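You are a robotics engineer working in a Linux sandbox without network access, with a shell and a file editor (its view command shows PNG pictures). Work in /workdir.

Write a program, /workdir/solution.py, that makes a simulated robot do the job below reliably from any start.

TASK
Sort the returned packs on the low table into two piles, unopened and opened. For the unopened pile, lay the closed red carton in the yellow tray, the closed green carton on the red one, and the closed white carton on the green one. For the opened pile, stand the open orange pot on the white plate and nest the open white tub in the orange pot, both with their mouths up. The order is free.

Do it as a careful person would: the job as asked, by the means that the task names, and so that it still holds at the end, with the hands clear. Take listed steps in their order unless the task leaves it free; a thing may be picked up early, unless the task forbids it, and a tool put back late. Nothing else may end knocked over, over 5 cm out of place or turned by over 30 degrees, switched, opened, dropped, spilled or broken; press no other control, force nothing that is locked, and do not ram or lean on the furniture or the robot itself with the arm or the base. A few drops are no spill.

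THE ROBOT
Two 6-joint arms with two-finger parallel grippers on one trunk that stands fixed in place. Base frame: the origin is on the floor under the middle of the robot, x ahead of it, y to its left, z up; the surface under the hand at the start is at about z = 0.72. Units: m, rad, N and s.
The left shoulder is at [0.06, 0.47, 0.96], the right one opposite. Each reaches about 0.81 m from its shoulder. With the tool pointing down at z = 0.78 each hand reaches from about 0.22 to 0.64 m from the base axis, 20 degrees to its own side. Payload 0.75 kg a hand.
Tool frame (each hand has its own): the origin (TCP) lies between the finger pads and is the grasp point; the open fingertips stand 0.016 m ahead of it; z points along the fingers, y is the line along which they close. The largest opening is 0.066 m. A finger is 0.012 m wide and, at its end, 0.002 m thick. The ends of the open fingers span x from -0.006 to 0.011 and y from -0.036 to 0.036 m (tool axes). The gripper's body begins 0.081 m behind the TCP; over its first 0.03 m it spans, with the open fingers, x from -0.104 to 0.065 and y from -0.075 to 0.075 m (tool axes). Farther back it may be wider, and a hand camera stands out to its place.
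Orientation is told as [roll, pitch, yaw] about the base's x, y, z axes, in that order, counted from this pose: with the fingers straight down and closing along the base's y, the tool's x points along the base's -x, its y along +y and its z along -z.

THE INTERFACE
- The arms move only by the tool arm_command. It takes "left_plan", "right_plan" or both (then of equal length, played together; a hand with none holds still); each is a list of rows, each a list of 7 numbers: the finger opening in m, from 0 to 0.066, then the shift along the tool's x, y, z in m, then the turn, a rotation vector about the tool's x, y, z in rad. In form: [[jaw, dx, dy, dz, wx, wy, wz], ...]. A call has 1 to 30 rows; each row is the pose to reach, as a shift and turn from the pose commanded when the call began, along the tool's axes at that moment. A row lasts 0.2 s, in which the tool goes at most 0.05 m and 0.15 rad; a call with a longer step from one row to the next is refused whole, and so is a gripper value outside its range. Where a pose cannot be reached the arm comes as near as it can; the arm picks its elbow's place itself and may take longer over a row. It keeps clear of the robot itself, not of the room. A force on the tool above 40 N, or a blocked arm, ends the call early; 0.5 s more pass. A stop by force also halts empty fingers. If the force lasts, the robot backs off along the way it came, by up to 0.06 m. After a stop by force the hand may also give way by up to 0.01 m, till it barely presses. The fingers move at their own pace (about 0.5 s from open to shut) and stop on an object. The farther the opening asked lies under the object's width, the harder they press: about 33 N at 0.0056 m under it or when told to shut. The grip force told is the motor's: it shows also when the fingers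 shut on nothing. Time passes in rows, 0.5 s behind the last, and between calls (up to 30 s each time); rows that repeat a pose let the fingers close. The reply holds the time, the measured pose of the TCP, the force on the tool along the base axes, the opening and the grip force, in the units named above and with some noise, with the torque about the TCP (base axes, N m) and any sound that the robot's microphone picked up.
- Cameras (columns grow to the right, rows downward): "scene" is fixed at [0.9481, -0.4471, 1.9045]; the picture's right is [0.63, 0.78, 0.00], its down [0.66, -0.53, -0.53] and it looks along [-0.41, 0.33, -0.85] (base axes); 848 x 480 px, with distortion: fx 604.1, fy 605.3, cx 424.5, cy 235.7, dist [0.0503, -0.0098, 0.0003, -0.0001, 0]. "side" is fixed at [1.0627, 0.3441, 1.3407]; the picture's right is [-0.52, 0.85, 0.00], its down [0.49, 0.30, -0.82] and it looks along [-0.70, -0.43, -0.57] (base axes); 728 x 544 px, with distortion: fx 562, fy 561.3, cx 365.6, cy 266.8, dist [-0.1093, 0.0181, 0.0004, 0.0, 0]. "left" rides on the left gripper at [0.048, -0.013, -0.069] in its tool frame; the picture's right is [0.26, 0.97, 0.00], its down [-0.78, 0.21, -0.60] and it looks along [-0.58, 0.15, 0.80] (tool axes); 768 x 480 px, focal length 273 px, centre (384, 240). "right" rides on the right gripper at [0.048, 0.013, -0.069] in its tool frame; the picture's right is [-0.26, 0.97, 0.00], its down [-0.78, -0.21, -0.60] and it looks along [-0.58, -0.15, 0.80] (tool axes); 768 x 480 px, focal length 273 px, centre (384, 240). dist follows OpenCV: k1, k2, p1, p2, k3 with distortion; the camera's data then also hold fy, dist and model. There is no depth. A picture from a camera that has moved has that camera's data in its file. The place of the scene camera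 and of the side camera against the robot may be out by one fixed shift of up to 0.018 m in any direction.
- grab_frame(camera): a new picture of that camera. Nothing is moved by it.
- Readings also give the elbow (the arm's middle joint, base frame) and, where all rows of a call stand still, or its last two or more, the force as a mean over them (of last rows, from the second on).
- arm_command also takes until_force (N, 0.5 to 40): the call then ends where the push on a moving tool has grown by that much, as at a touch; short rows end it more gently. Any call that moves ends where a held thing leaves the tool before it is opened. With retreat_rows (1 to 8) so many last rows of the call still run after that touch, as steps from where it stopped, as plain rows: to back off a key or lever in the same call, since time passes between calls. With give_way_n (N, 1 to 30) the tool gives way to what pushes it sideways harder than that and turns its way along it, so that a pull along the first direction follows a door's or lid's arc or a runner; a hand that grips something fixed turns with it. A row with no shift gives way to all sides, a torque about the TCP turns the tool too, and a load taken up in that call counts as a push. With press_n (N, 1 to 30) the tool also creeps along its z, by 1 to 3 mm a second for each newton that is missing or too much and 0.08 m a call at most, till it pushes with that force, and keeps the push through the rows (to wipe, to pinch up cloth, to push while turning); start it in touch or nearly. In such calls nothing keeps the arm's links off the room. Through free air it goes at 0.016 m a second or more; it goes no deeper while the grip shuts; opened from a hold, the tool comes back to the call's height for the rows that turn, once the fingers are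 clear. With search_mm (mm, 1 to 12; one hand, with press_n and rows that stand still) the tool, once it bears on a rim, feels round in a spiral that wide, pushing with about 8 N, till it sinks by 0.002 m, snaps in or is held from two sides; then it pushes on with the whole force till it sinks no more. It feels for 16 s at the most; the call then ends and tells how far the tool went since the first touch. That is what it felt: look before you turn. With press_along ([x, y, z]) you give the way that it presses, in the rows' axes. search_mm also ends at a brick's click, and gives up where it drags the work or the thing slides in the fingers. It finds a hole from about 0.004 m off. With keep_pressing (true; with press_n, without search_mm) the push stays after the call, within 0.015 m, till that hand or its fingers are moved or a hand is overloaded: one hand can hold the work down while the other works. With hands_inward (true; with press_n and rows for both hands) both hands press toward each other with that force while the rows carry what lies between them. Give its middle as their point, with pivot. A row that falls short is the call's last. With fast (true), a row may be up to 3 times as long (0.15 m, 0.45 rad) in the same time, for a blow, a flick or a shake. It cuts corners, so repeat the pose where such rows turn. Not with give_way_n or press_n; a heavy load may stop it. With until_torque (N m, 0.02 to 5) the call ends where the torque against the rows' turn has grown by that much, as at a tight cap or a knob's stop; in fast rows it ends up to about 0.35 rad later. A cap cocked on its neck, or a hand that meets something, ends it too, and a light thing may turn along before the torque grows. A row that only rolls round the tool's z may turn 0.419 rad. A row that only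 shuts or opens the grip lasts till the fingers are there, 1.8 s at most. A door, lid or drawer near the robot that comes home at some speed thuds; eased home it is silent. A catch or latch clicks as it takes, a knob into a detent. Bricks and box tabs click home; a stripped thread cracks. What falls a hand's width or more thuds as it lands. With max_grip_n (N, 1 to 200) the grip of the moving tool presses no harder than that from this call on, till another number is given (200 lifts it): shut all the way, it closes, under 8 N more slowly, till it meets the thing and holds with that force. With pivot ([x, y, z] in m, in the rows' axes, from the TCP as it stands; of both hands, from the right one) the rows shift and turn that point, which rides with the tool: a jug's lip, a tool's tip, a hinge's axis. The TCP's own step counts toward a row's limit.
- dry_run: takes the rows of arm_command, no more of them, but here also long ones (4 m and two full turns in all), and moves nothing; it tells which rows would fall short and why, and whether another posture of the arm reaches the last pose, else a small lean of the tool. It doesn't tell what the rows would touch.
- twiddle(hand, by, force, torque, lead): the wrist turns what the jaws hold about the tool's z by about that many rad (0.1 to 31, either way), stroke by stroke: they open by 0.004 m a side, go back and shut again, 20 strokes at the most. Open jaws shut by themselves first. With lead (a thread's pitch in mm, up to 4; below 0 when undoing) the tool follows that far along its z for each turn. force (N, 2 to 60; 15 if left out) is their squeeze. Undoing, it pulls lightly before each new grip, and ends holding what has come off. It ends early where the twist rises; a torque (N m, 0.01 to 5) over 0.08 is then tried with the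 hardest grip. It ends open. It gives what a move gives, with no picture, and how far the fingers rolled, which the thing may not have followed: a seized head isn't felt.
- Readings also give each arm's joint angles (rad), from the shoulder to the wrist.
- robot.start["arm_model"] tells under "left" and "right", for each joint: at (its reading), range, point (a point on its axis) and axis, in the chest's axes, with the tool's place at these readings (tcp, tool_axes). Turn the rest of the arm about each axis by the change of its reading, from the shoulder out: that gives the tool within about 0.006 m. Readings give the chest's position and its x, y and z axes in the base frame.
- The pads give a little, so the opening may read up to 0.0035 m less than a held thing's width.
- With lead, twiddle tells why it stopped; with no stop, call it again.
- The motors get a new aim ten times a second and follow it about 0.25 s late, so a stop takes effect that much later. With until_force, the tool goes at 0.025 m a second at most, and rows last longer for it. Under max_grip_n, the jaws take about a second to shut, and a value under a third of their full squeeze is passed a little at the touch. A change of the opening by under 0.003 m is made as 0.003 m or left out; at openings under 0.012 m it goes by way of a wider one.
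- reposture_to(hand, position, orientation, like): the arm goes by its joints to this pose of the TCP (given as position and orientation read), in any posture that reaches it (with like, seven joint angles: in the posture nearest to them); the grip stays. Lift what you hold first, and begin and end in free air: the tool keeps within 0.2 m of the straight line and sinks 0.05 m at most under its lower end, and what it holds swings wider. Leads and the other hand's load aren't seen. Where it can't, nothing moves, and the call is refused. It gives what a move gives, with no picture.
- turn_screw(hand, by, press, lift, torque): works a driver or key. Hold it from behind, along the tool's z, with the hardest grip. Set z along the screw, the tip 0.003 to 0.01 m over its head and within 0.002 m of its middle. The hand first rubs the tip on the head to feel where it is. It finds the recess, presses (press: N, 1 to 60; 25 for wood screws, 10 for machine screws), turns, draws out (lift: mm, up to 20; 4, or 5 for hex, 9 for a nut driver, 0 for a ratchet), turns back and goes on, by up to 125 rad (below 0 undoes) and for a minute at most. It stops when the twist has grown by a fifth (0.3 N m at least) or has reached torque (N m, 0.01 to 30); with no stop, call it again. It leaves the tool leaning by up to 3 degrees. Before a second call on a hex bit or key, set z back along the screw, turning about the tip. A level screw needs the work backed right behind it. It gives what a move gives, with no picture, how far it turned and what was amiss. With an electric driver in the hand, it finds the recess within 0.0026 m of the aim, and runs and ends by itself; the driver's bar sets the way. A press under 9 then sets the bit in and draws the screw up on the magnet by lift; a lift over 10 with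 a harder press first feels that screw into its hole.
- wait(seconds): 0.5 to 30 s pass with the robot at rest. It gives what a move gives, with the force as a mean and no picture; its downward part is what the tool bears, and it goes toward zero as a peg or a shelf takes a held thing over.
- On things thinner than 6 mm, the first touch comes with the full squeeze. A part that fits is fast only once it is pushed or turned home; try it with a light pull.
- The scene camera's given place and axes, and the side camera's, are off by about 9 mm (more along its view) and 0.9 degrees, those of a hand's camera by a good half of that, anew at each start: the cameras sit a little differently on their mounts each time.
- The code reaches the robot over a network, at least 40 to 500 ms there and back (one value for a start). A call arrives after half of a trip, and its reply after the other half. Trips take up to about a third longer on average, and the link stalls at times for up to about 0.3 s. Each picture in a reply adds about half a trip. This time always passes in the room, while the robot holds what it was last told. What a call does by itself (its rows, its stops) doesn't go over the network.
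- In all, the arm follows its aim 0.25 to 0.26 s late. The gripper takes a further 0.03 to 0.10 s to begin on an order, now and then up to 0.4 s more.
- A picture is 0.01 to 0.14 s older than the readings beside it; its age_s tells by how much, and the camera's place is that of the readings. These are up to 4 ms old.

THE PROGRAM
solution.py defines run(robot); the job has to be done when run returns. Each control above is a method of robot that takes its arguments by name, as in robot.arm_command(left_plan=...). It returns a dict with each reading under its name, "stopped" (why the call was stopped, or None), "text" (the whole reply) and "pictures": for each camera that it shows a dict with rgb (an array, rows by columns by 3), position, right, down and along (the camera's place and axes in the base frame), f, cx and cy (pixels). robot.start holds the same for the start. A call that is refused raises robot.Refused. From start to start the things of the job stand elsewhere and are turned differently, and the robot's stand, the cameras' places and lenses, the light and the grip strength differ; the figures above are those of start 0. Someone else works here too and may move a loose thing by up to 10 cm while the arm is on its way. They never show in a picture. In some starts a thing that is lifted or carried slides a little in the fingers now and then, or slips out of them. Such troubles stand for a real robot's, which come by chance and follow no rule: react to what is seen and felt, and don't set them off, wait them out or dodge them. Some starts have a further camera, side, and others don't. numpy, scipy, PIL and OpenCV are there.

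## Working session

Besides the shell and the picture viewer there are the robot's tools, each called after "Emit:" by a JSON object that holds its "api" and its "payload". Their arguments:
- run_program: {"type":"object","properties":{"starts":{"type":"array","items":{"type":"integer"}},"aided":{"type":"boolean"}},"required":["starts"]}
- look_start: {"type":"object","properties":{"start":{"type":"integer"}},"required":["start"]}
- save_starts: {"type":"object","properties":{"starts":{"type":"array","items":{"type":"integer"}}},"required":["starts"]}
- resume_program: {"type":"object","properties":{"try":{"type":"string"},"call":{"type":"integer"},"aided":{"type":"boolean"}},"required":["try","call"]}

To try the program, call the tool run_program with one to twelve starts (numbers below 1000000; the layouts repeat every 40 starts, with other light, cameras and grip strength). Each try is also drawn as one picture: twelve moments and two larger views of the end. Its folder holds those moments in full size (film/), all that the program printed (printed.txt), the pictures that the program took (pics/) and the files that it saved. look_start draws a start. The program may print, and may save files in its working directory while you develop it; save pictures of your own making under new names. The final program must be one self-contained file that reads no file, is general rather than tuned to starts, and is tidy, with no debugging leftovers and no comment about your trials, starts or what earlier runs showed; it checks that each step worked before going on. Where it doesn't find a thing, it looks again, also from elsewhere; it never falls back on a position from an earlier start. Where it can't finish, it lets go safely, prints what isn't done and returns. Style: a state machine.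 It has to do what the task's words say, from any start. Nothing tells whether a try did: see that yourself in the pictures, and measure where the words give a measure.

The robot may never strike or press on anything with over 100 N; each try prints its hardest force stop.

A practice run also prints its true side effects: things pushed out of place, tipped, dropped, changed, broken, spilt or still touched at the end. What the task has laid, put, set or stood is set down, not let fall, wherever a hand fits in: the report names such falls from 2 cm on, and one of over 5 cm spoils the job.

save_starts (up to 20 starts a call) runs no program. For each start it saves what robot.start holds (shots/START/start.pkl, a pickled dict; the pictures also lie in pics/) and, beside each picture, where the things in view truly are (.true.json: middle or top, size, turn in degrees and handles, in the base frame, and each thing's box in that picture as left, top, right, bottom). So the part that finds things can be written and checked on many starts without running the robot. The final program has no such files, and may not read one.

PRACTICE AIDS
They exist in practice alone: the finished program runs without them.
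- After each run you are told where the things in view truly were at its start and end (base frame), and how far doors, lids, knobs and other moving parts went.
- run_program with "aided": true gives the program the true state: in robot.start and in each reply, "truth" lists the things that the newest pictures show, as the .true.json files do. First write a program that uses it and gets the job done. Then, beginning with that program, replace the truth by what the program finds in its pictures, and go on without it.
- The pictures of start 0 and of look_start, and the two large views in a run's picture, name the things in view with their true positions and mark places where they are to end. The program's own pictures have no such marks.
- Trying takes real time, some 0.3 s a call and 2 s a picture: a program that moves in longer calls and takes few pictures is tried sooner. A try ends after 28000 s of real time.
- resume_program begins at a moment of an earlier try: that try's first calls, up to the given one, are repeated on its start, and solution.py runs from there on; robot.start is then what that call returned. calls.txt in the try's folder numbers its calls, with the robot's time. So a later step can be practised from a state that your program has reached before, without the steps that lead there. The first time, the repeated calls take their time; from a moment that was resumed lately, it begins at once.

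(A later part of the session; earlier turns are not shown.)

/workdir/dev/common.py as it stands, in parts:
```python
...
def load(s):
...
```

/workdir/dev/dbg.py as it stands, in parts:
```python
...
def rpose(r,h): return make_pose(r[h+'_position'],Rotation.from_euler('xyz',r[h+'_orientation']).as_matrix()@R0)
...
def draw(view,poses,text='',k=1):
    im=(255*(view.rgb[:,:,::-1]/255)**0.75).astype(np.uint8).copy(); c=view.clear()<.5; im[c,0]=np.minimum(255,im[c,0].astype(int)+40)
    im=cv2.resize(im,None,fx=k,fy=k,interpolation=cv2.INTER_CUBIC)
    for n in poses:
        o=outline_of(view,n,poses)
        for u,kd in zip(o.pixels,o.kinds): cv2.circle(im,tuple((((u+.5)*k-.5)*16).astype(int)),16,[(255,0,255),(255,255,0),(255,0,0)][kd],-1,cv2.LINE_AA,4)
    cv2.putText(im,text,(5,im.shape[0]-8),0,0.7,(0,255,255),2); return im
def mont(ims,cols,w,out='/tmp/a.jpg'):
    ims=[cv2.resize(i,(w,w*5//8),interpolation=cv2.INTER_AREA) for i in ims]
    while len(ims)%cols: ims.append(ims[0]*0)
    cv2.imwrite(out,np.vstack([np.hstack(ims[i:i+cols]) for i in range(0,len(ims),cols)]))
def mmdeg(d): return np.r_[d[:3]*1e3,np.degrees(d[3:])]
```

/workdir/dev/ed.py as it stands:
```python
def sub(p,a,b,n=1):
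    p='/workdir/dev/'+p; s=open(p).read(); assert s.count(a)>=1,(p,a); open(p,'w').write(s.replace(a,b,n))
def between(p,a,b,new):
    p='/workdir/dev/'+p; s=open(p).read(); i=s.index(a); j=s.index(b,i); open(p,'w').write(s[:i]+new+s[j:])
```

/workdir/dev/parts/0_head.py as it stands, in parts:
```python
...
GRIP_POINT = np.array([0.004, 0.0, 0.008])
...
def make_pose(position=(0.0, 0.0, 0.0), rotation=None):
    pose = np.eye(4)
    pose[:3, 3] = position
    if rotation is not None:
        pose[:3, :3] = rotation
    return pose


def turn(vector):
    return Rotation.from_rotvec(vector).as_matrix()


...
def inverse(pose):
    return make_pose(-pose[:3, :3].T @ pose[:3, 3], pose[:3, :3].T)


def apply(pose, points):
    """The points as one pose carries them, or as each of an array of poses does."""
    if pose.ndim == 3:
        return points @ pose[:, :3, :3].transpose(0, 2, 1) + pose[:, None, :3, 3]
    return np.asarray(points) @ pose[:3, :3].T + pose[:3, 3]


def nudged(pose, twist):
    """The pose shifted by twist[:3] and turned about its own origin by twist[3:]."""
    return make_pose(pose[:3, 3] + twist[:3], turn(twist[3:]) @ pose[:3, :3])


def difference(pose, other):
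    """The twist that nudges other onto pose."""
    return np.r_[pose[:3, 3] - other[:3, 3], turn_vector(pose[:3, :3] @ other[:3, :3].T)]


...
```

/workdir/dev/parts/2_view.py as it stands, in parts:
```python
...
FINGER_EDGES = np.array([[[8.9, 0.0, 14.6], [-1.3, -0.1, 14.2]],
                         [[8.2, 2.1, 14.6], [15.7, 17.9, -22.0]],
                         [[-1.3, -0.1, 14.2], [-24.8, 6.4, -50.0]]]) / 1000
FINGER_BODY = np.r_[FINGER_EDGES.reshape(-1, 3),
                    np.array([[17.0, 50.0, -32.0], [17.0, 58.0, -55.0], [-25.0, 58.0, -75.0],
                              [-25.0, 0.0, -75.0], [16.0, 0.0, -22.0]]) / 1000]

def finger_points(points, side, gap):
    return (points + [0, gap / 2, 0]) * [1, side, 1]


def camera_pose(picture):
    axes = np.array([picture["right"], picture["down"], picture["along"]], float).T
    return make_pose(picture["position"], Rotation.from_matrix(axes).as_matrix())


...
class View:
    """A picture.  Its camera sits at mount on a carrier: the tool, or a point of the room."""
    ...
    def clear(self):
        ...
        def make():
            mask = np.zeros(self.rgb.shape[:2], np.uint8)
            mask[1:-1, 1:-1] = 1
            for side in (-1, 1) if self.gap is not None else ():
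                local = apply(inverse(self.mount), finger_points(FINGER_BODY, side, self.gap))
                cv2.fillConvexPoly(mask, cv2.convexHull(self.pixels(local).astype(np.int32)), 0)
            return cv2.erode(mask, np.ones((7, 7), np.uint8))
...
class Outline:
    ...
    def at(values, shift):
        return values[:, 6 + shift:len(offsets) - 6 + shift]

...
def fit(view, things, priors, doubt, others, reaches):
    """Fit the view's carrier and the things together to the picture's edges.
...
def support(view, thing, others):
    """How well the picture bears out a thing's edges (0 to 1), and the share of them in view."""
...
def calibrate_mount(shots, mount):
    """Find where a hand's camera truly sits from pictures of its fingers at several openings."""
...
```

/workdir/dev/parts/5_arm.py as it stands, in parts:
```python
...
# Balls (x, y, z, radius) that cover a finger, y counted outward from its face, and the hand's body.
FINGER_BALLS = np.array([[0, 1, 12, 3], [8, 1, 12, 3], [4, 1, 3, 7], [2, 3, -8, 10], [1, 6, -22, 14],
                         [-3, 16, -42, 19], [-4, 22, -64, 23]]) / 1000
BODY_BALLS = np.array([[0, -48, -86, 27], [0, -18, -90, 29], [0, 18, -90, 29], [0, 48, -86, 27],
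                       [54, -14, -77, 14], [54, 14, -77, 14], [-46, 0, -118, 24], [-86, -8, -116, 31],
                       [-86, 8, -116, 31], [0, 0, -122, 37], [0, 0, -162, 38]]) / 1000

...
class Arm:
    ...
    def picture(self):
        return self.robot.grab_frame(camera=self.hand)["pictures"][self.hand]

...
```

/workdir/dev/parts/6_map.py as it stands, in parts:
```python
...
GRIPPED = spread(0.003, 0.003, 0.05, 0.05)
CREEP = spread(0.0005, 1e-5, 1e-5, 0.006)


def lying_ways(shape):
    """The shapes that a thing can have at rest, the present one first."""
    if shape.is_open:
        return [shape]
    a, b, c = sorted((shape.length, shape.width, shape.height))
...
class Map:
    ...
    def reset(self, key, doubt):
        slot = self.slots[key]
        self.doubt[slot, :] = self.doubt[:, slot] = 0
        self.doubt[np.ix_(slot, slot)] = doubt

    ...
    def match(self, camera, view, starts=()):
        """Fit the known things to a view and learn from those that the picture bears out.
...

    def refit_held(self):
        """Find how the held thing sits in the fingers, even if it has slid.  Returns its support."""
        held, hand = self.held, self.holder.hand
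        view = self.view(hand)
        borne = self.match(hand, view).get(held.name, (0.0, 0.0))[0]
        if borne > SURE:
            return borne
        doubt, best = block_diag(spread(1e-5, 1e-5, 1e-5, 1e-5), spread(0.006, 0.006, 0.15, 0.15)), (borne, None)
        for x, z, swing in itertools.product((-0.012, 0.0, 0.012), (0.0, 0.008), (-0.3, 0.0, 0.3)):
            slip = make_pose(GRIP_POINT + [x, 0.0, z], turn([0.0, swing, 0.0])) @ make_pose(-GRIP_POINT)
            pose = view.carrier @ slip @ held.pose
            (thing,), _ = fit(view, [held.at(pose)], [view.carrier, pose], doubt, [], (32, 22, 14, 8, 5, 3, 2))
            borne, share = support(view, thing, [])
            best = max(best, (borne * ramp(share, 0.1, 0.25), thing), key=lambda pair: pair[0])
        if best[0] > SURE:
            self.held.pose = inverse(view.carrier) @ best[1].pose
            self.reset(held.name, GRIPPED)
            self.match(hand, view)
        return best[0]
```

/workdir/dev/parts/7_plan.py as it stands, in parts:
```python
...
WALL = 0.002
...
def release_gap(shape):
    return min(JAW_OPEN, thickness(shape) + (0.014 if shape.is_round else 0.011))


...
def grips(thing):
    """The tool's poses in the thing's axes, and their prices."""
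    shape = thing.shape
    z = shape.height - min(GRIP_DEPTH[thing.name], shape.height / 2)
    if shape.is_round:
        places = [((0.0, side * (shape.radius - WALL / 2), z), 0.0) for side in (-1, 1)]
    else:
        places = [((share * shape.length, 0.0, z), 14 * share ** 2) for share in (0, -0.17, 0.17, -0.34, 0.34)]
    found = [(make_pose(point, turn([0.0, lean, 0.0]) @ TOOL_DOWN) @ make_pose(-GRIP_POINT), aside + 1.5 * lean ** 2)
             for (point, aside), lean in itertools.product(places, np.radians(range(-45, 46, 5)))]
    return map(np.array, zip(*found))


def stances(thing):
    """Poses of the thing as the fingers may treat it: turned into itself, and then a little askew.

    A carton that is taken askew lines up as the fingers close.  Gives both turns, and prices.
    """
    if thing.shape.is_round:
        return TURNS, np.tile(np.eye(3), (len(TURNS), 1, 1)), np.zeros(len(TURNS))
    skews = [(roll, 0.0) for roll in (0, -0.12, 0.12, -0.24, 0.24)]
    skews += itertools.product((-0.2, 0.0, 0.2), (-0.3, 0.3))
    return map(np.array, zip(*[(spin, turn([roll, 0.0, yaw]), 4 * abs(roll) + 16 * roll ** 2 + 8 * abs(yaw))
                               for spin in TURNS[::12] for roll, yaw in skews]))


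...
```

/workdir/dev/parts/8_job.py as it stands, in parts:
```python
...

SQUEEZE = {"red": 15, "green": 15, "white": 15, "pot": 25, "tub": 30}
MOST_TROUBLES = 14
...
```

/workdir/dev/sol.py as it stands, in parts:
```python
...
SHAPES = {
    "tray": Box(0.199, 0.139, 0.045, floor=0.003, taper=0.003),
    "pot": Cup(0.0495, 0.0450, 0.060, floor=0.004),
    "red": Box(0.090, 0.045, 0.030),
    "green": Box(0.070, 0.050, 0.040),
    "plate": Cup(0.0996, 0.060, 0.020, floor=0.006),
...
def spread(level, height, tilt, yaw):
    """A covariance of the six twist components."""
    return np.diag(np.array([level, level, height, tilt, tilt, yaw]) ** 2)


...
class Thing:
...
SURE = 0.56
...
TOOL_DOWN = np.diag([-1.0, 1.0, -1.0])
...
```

View /tmp/a.jpg

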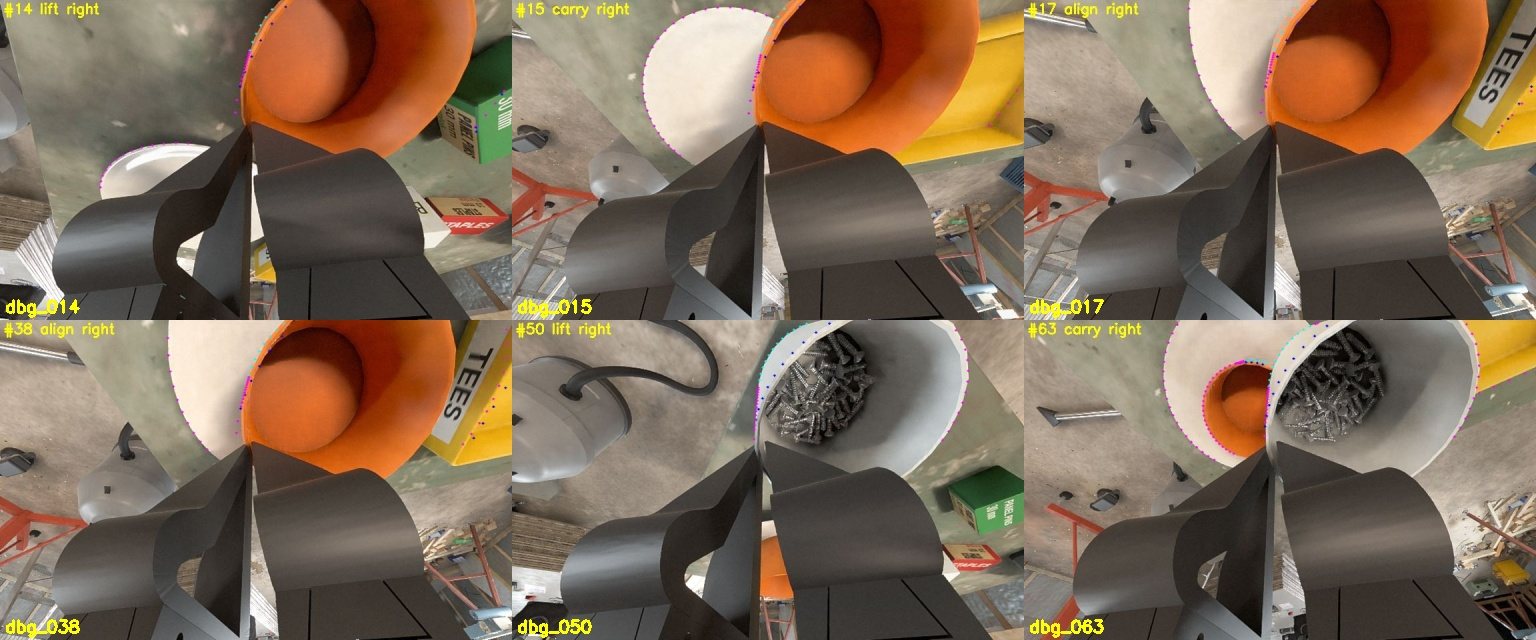

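```bash
cd /workdir/dev && python - <<'E'
from ed import *
between('parts/2_view.py','FINGER_BODY =','def finger_points','''FINGER_PARTS = [np.r_[FINGER_EDGES.reshape(-1, 3), np.array(
                    [[23, 28, -41], [25, 28, -52], [22, 28, -62], [22, 0, -62], [24, 0, -45], [-25, 0, -62]]) / 1000],
                np.array(list(itertools.product((-25, 21), (-4, 42), (-62, -78)))) / 1000]


''')
sub('parts/2_view.py','''            for side in (-1, 1) if self.gap is not None else ():
                local = apply(inverse(self.mount), finger_points(FINGER_BODY, side, self.gap))''','''            for side, part in itertools.product((-1, 1), FINGER_PARTS if self.gap is not None else ()):
                local = apply(inverse(self.mount), finger_points(part, side, self.gap))''')
between('parts/5_arm.py','FINGER_BALLS =','BODY_BALLS =','''FINGER_BALLS = np.array([
    [7, 0, 12, 3], [9, 3, 2, 4], [10, 7, -8, 5], [12, 12, -19, 5], [16, 17, -30, 6], [18, 22, -41, 6],
    [19, 23, -53, 7], [15, 30, -67, 9], [0, 0, 12, 3], [-3, 3, 2, 4], [-6, 7, -9, 5], [-11, 12, -22, 6],
    [-15, 18, -36, 8], [-18, 21, -51, 9], [-16, 30, -67, 9], [0, 12, -28, 9], [0, 19, -50, 12]]) / 1000
''')
p='parts/7_plan.py'
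between(p,'    if shape.is_round:\n        places','def stances','''    if shape.is_round:
        flare = (shape.radius - shape.foot_radius) / shape.height
        middle = shape.foot_radius + flare * z - WALL / 2
        places = [(make_pose((0.0, side * middle, z), turn([-side * flare, 0.0, 0.0])), 0.0) for side in (-1, 1)]
    else:
        places = [(make_pose((share * shape.length, 0.0, z)), 14 * share ** 2)
                  for share in (0, -0.17, 0.17, -0.34, 0.34)]
    found = [(place @ make_pose(rotation=turn([0.0, lean, 0.0]) @ TOOL_DOWN) @ make_pose(-GRIP_POINT),
              aside + 1.5 * lean ** 2)
             for (place, aside), lean in itertools.product(places, np.radians(range(-45, 46, 5)))]
    return map(np.array, zip(*found))


''')
sub(p,'(0.014 if shape.is_round else 0.011)','(0.014 if shape.is_round else 0.009)')
between('parts/6_map.py','    def refit_held','XXXX' if False else '        return best[0]\n','''    def refit_held(self):
        """Find how the held thing sits in the fingers, even if it has slid.  Returns its support."""
        held, hand = self.held, self.holder.hand
        view = self.view(hand)
        doubt, best = block_diag(spread(1e-5, 1e-5, 1e-5, 1e-5), spread(0.004, 0.004, 0.1, 0.1)), (0.0, None)
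        for slip in SLIPS:
            pose = view.carrier @ nudged(make_pose(GRIP_POINT), slip) @ make_pose(-GRIP_POINT) @ held.pose
            (thing,), _ = fit(view, [held.at(pose)], [view.carrier, pose], doubt, [], (32, 20, 12, 7, 4, 2))
            borne, share = support(view, thing, [])
            merit = np.sqrt(share) * (borne - 0.3) * (0.9 if slip.any() else 1.0)
            if borne > SURE and merit > best[0]:
                best = (merit, thing)
        if best[1]:
            held.pose = inverse(view.carrier) @ best[1].pose
            self.reset(held.name, GRIPPED)
        return self.match(hand, view).get(held.name, (0.0, 0.0))[0]
''')
sub('parts/6_map.py','[0]\n        return best[0]\n','[0]\n')
sub('parts/6_map.py','''1e-5, 1e-5, 0.006)
''','''1e-5, 1e-5, 0.006)

# Twists by which a held thing may have shifted about the grip point, in the tool's axes.
SLIPS = np.r_[np.zeros((1, 6)), np.diag([0.009, 0.0, 0.008, 0.12, 0.2, 0.2])[[0, 2, 3, 4, 5]],
              -np.diag([0.009, 0.0, 0.006, 0.12, 0.2, 0.2])[[0, 2, 3, 4, 5]],
              [[0.0, 0.0, 0.016, 0.0, 0.0, 0.0], [0.0, 0.0, 0.0, 0.0, 0.45, 0.0], [0.0, 0.0, 0.0, 0.0, -0.45, 0.0]]]
''')
sub('parts/8_job.py','"pot": 25, "tub": 30','"pot": 30, "tub": 30')
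E
./build.sh debug; cat > t11.py <<'E'
from dbg import *
from PIL import Image
R='/workdir/runs/005_start31/pics/'
def pic(f):
    j=json.load(open(f.replace('.png','.json'))); j['rgb']=np.array(Image.open(f).convert('RGB')); return j
st,_=load(31); ims=[]
for h,fs in (('right',(('000',.066),('051',.028),('055',.0018),('073',.0018))),('left',(('000',.066),('006',.03)))):
    nominal=inverse(rpose(st,h))@camera_pose(st['pictures'][h]); M=calibrate_mount([(st['pictures'][h],.066)],nominal)
    for f,g in fs:
        v=View(pic(R+f'{f}_{h}.png'),np.eye(4),M,g); T=[]
        if g<.01:
            th=Thing('pot',SHAPES['pot'],np.eye(4)); G=make_pose((0,-.0485,.048),turn([0,-np.radians(5),0])@TOOL_DOWN)@make_pose(-GRIP_POINT); th.pose=inverse(G)
            doubt=block_diag(spread(1e-5,1e-5,1e-5,1e-5),spread(0.004,0.004,0.1,0.1)); res=[]
            for slip in SLIPS:
                pose=nudged(make_pose(GRIP_POINT),slip)@make_pose(-GRIP_POINT)@th.pose; v.carrier=np.eye(4)
                (t,),_=fit(v,[th.at(pose)],[v.carrier,pose],doubt,[],(32,20,12,7,4,2)); b,s=support(v,t,[]); res.append((np.sqrt(s)*(b-.3),b,s,t))
            res.sort(key=lambda r:-r[0]); T=[res[0][3]]
            for r in res[:6]: print(f,round(r[1],2),round(r[2],2),mmdeg(difference(inverse(r[3].pose),G)))
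        ims.append(draw(v,T,f))
mont(ims,3,640)
E
python t11.py
```

```text
055 0.97 0.5 [ 3.2  1.5 16.4  1.1  1.   0. ]
055 0.98 0.46 [ 2.   1.8 16.   1.1 -0.   0. ]
055 0.7 0.48 [ 1.3  1.6  9.8  4.8 -1.   0.7]
055 0.65 0.38 [ -2.5  -1.6   1.6   0.5  -0.  -11.4]
055 0.62 0.39 [ 4.2  1.9 -1.   1.6  1.   0. ]
055 0.59 0.4 [ 7.6 -0.6  1.7 -0.4  0.2  0. ]
073 0.86 0.59 [ 1.2  1.8 25.6 -0.5  1.3  0. ]
073 0.76 0.57 [ 3.3  1.1  9.8  0.   2.  -0. ]
073 0.7 0.37 [ -4.5  -0.7   3.2  -1.5   0.5 -11.4]
073 0.67 0.36 [ 5.4  0.   3.  -2.2 -0.3 -0. ]
073 0.58 0.48 [1.  2.8 4.5 2.8 1.5 0.5]
073 0.62 0.36 [ 2.   3.6 -5.6 -0.4 -0.  -0. ]
```

View /tmp/a.jpg

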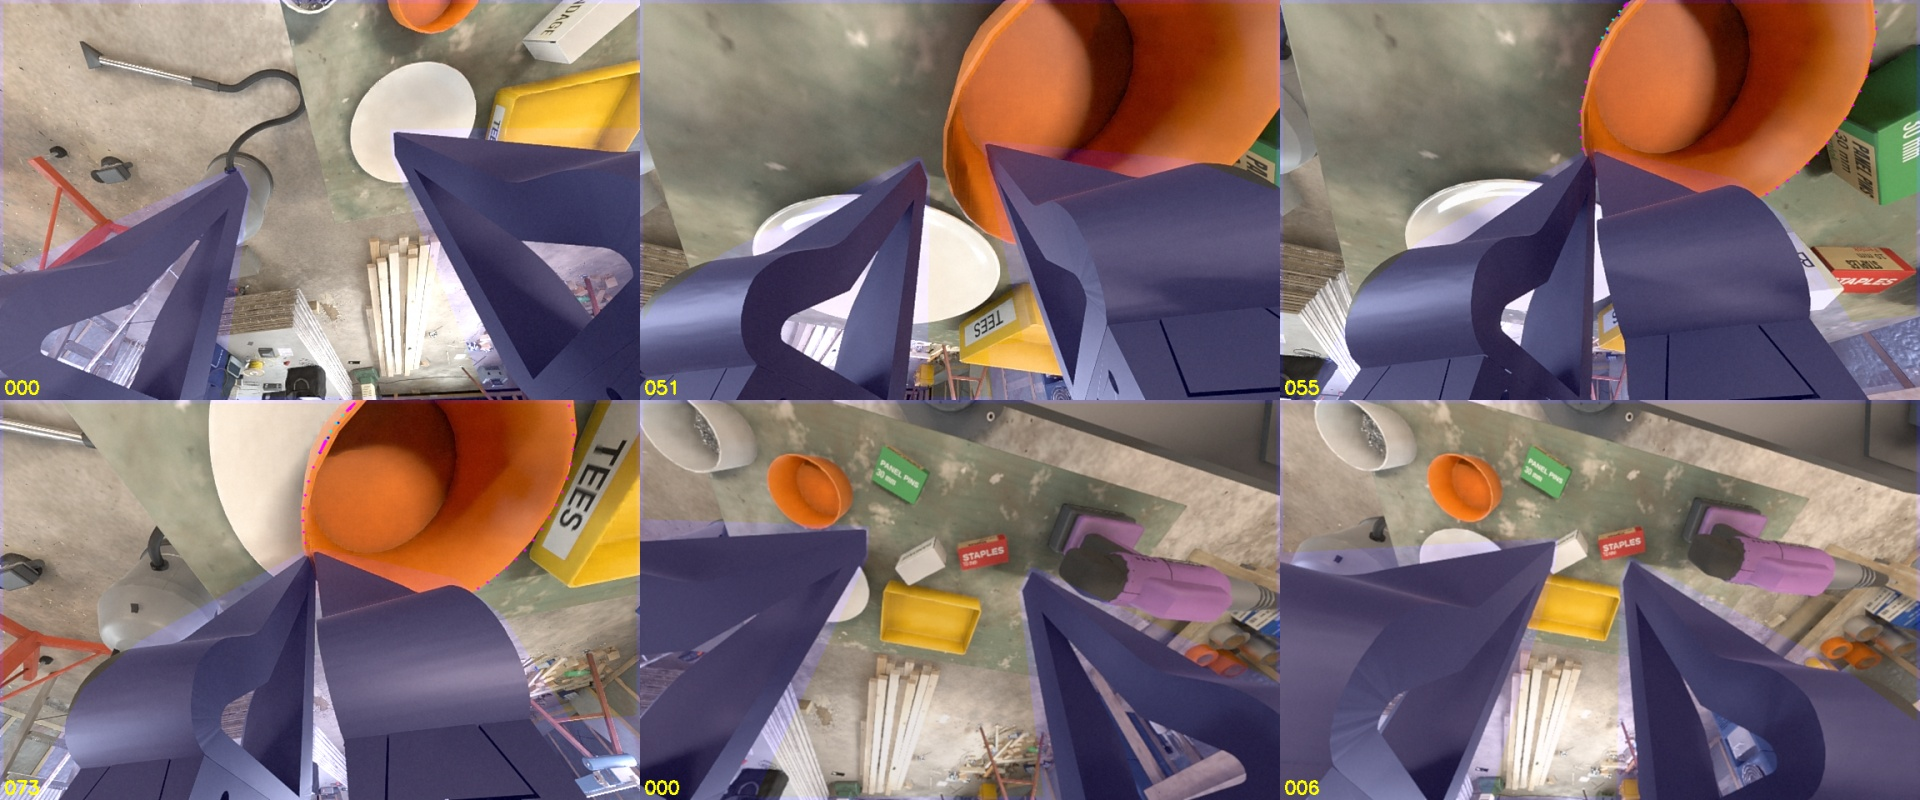

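```bash
cd /workdir/dev; wc -l parts/*; cat build.sh; ls; ls ../runs
```

```text
  104 parts/0_head.py
  180 parts/1_shapes.py
  299 parts/2_view.py
  144 parts/3_search.py
   75 parts/4_kin.py
  168 parts/5_arm.py
  281 parts/6_map.py
  382 parts/7_plan.py
  309 parts/8_job.py
   71 parts/9_debug.py
 2013 total
#!/bin/sh
# build.sh [debug]
cd /workdir/dev; cat parts/[0-8]*.py > sol.py; cp sol.py ../solution.py
[ "$1" = debug ] && cat parts/9*.py >> ../solution.py; true
build.sh
col.py
common.py
dbg.py
ed.py
fing0.py
fing1.py
fing2.py
mont.py
mounts.pkl
mounts2.pkl
mp.py
mv.py
parts
sol.py
summ.py
t1.py
t10.py
t11.py
t2.py
t3.py
t4.py
t5.py
t6.py
t7.py
t8.py
t9.py
views.pkl
003_start0
004_start1
004_start24
004_start65
004_start7
004_start9
005_start31
```

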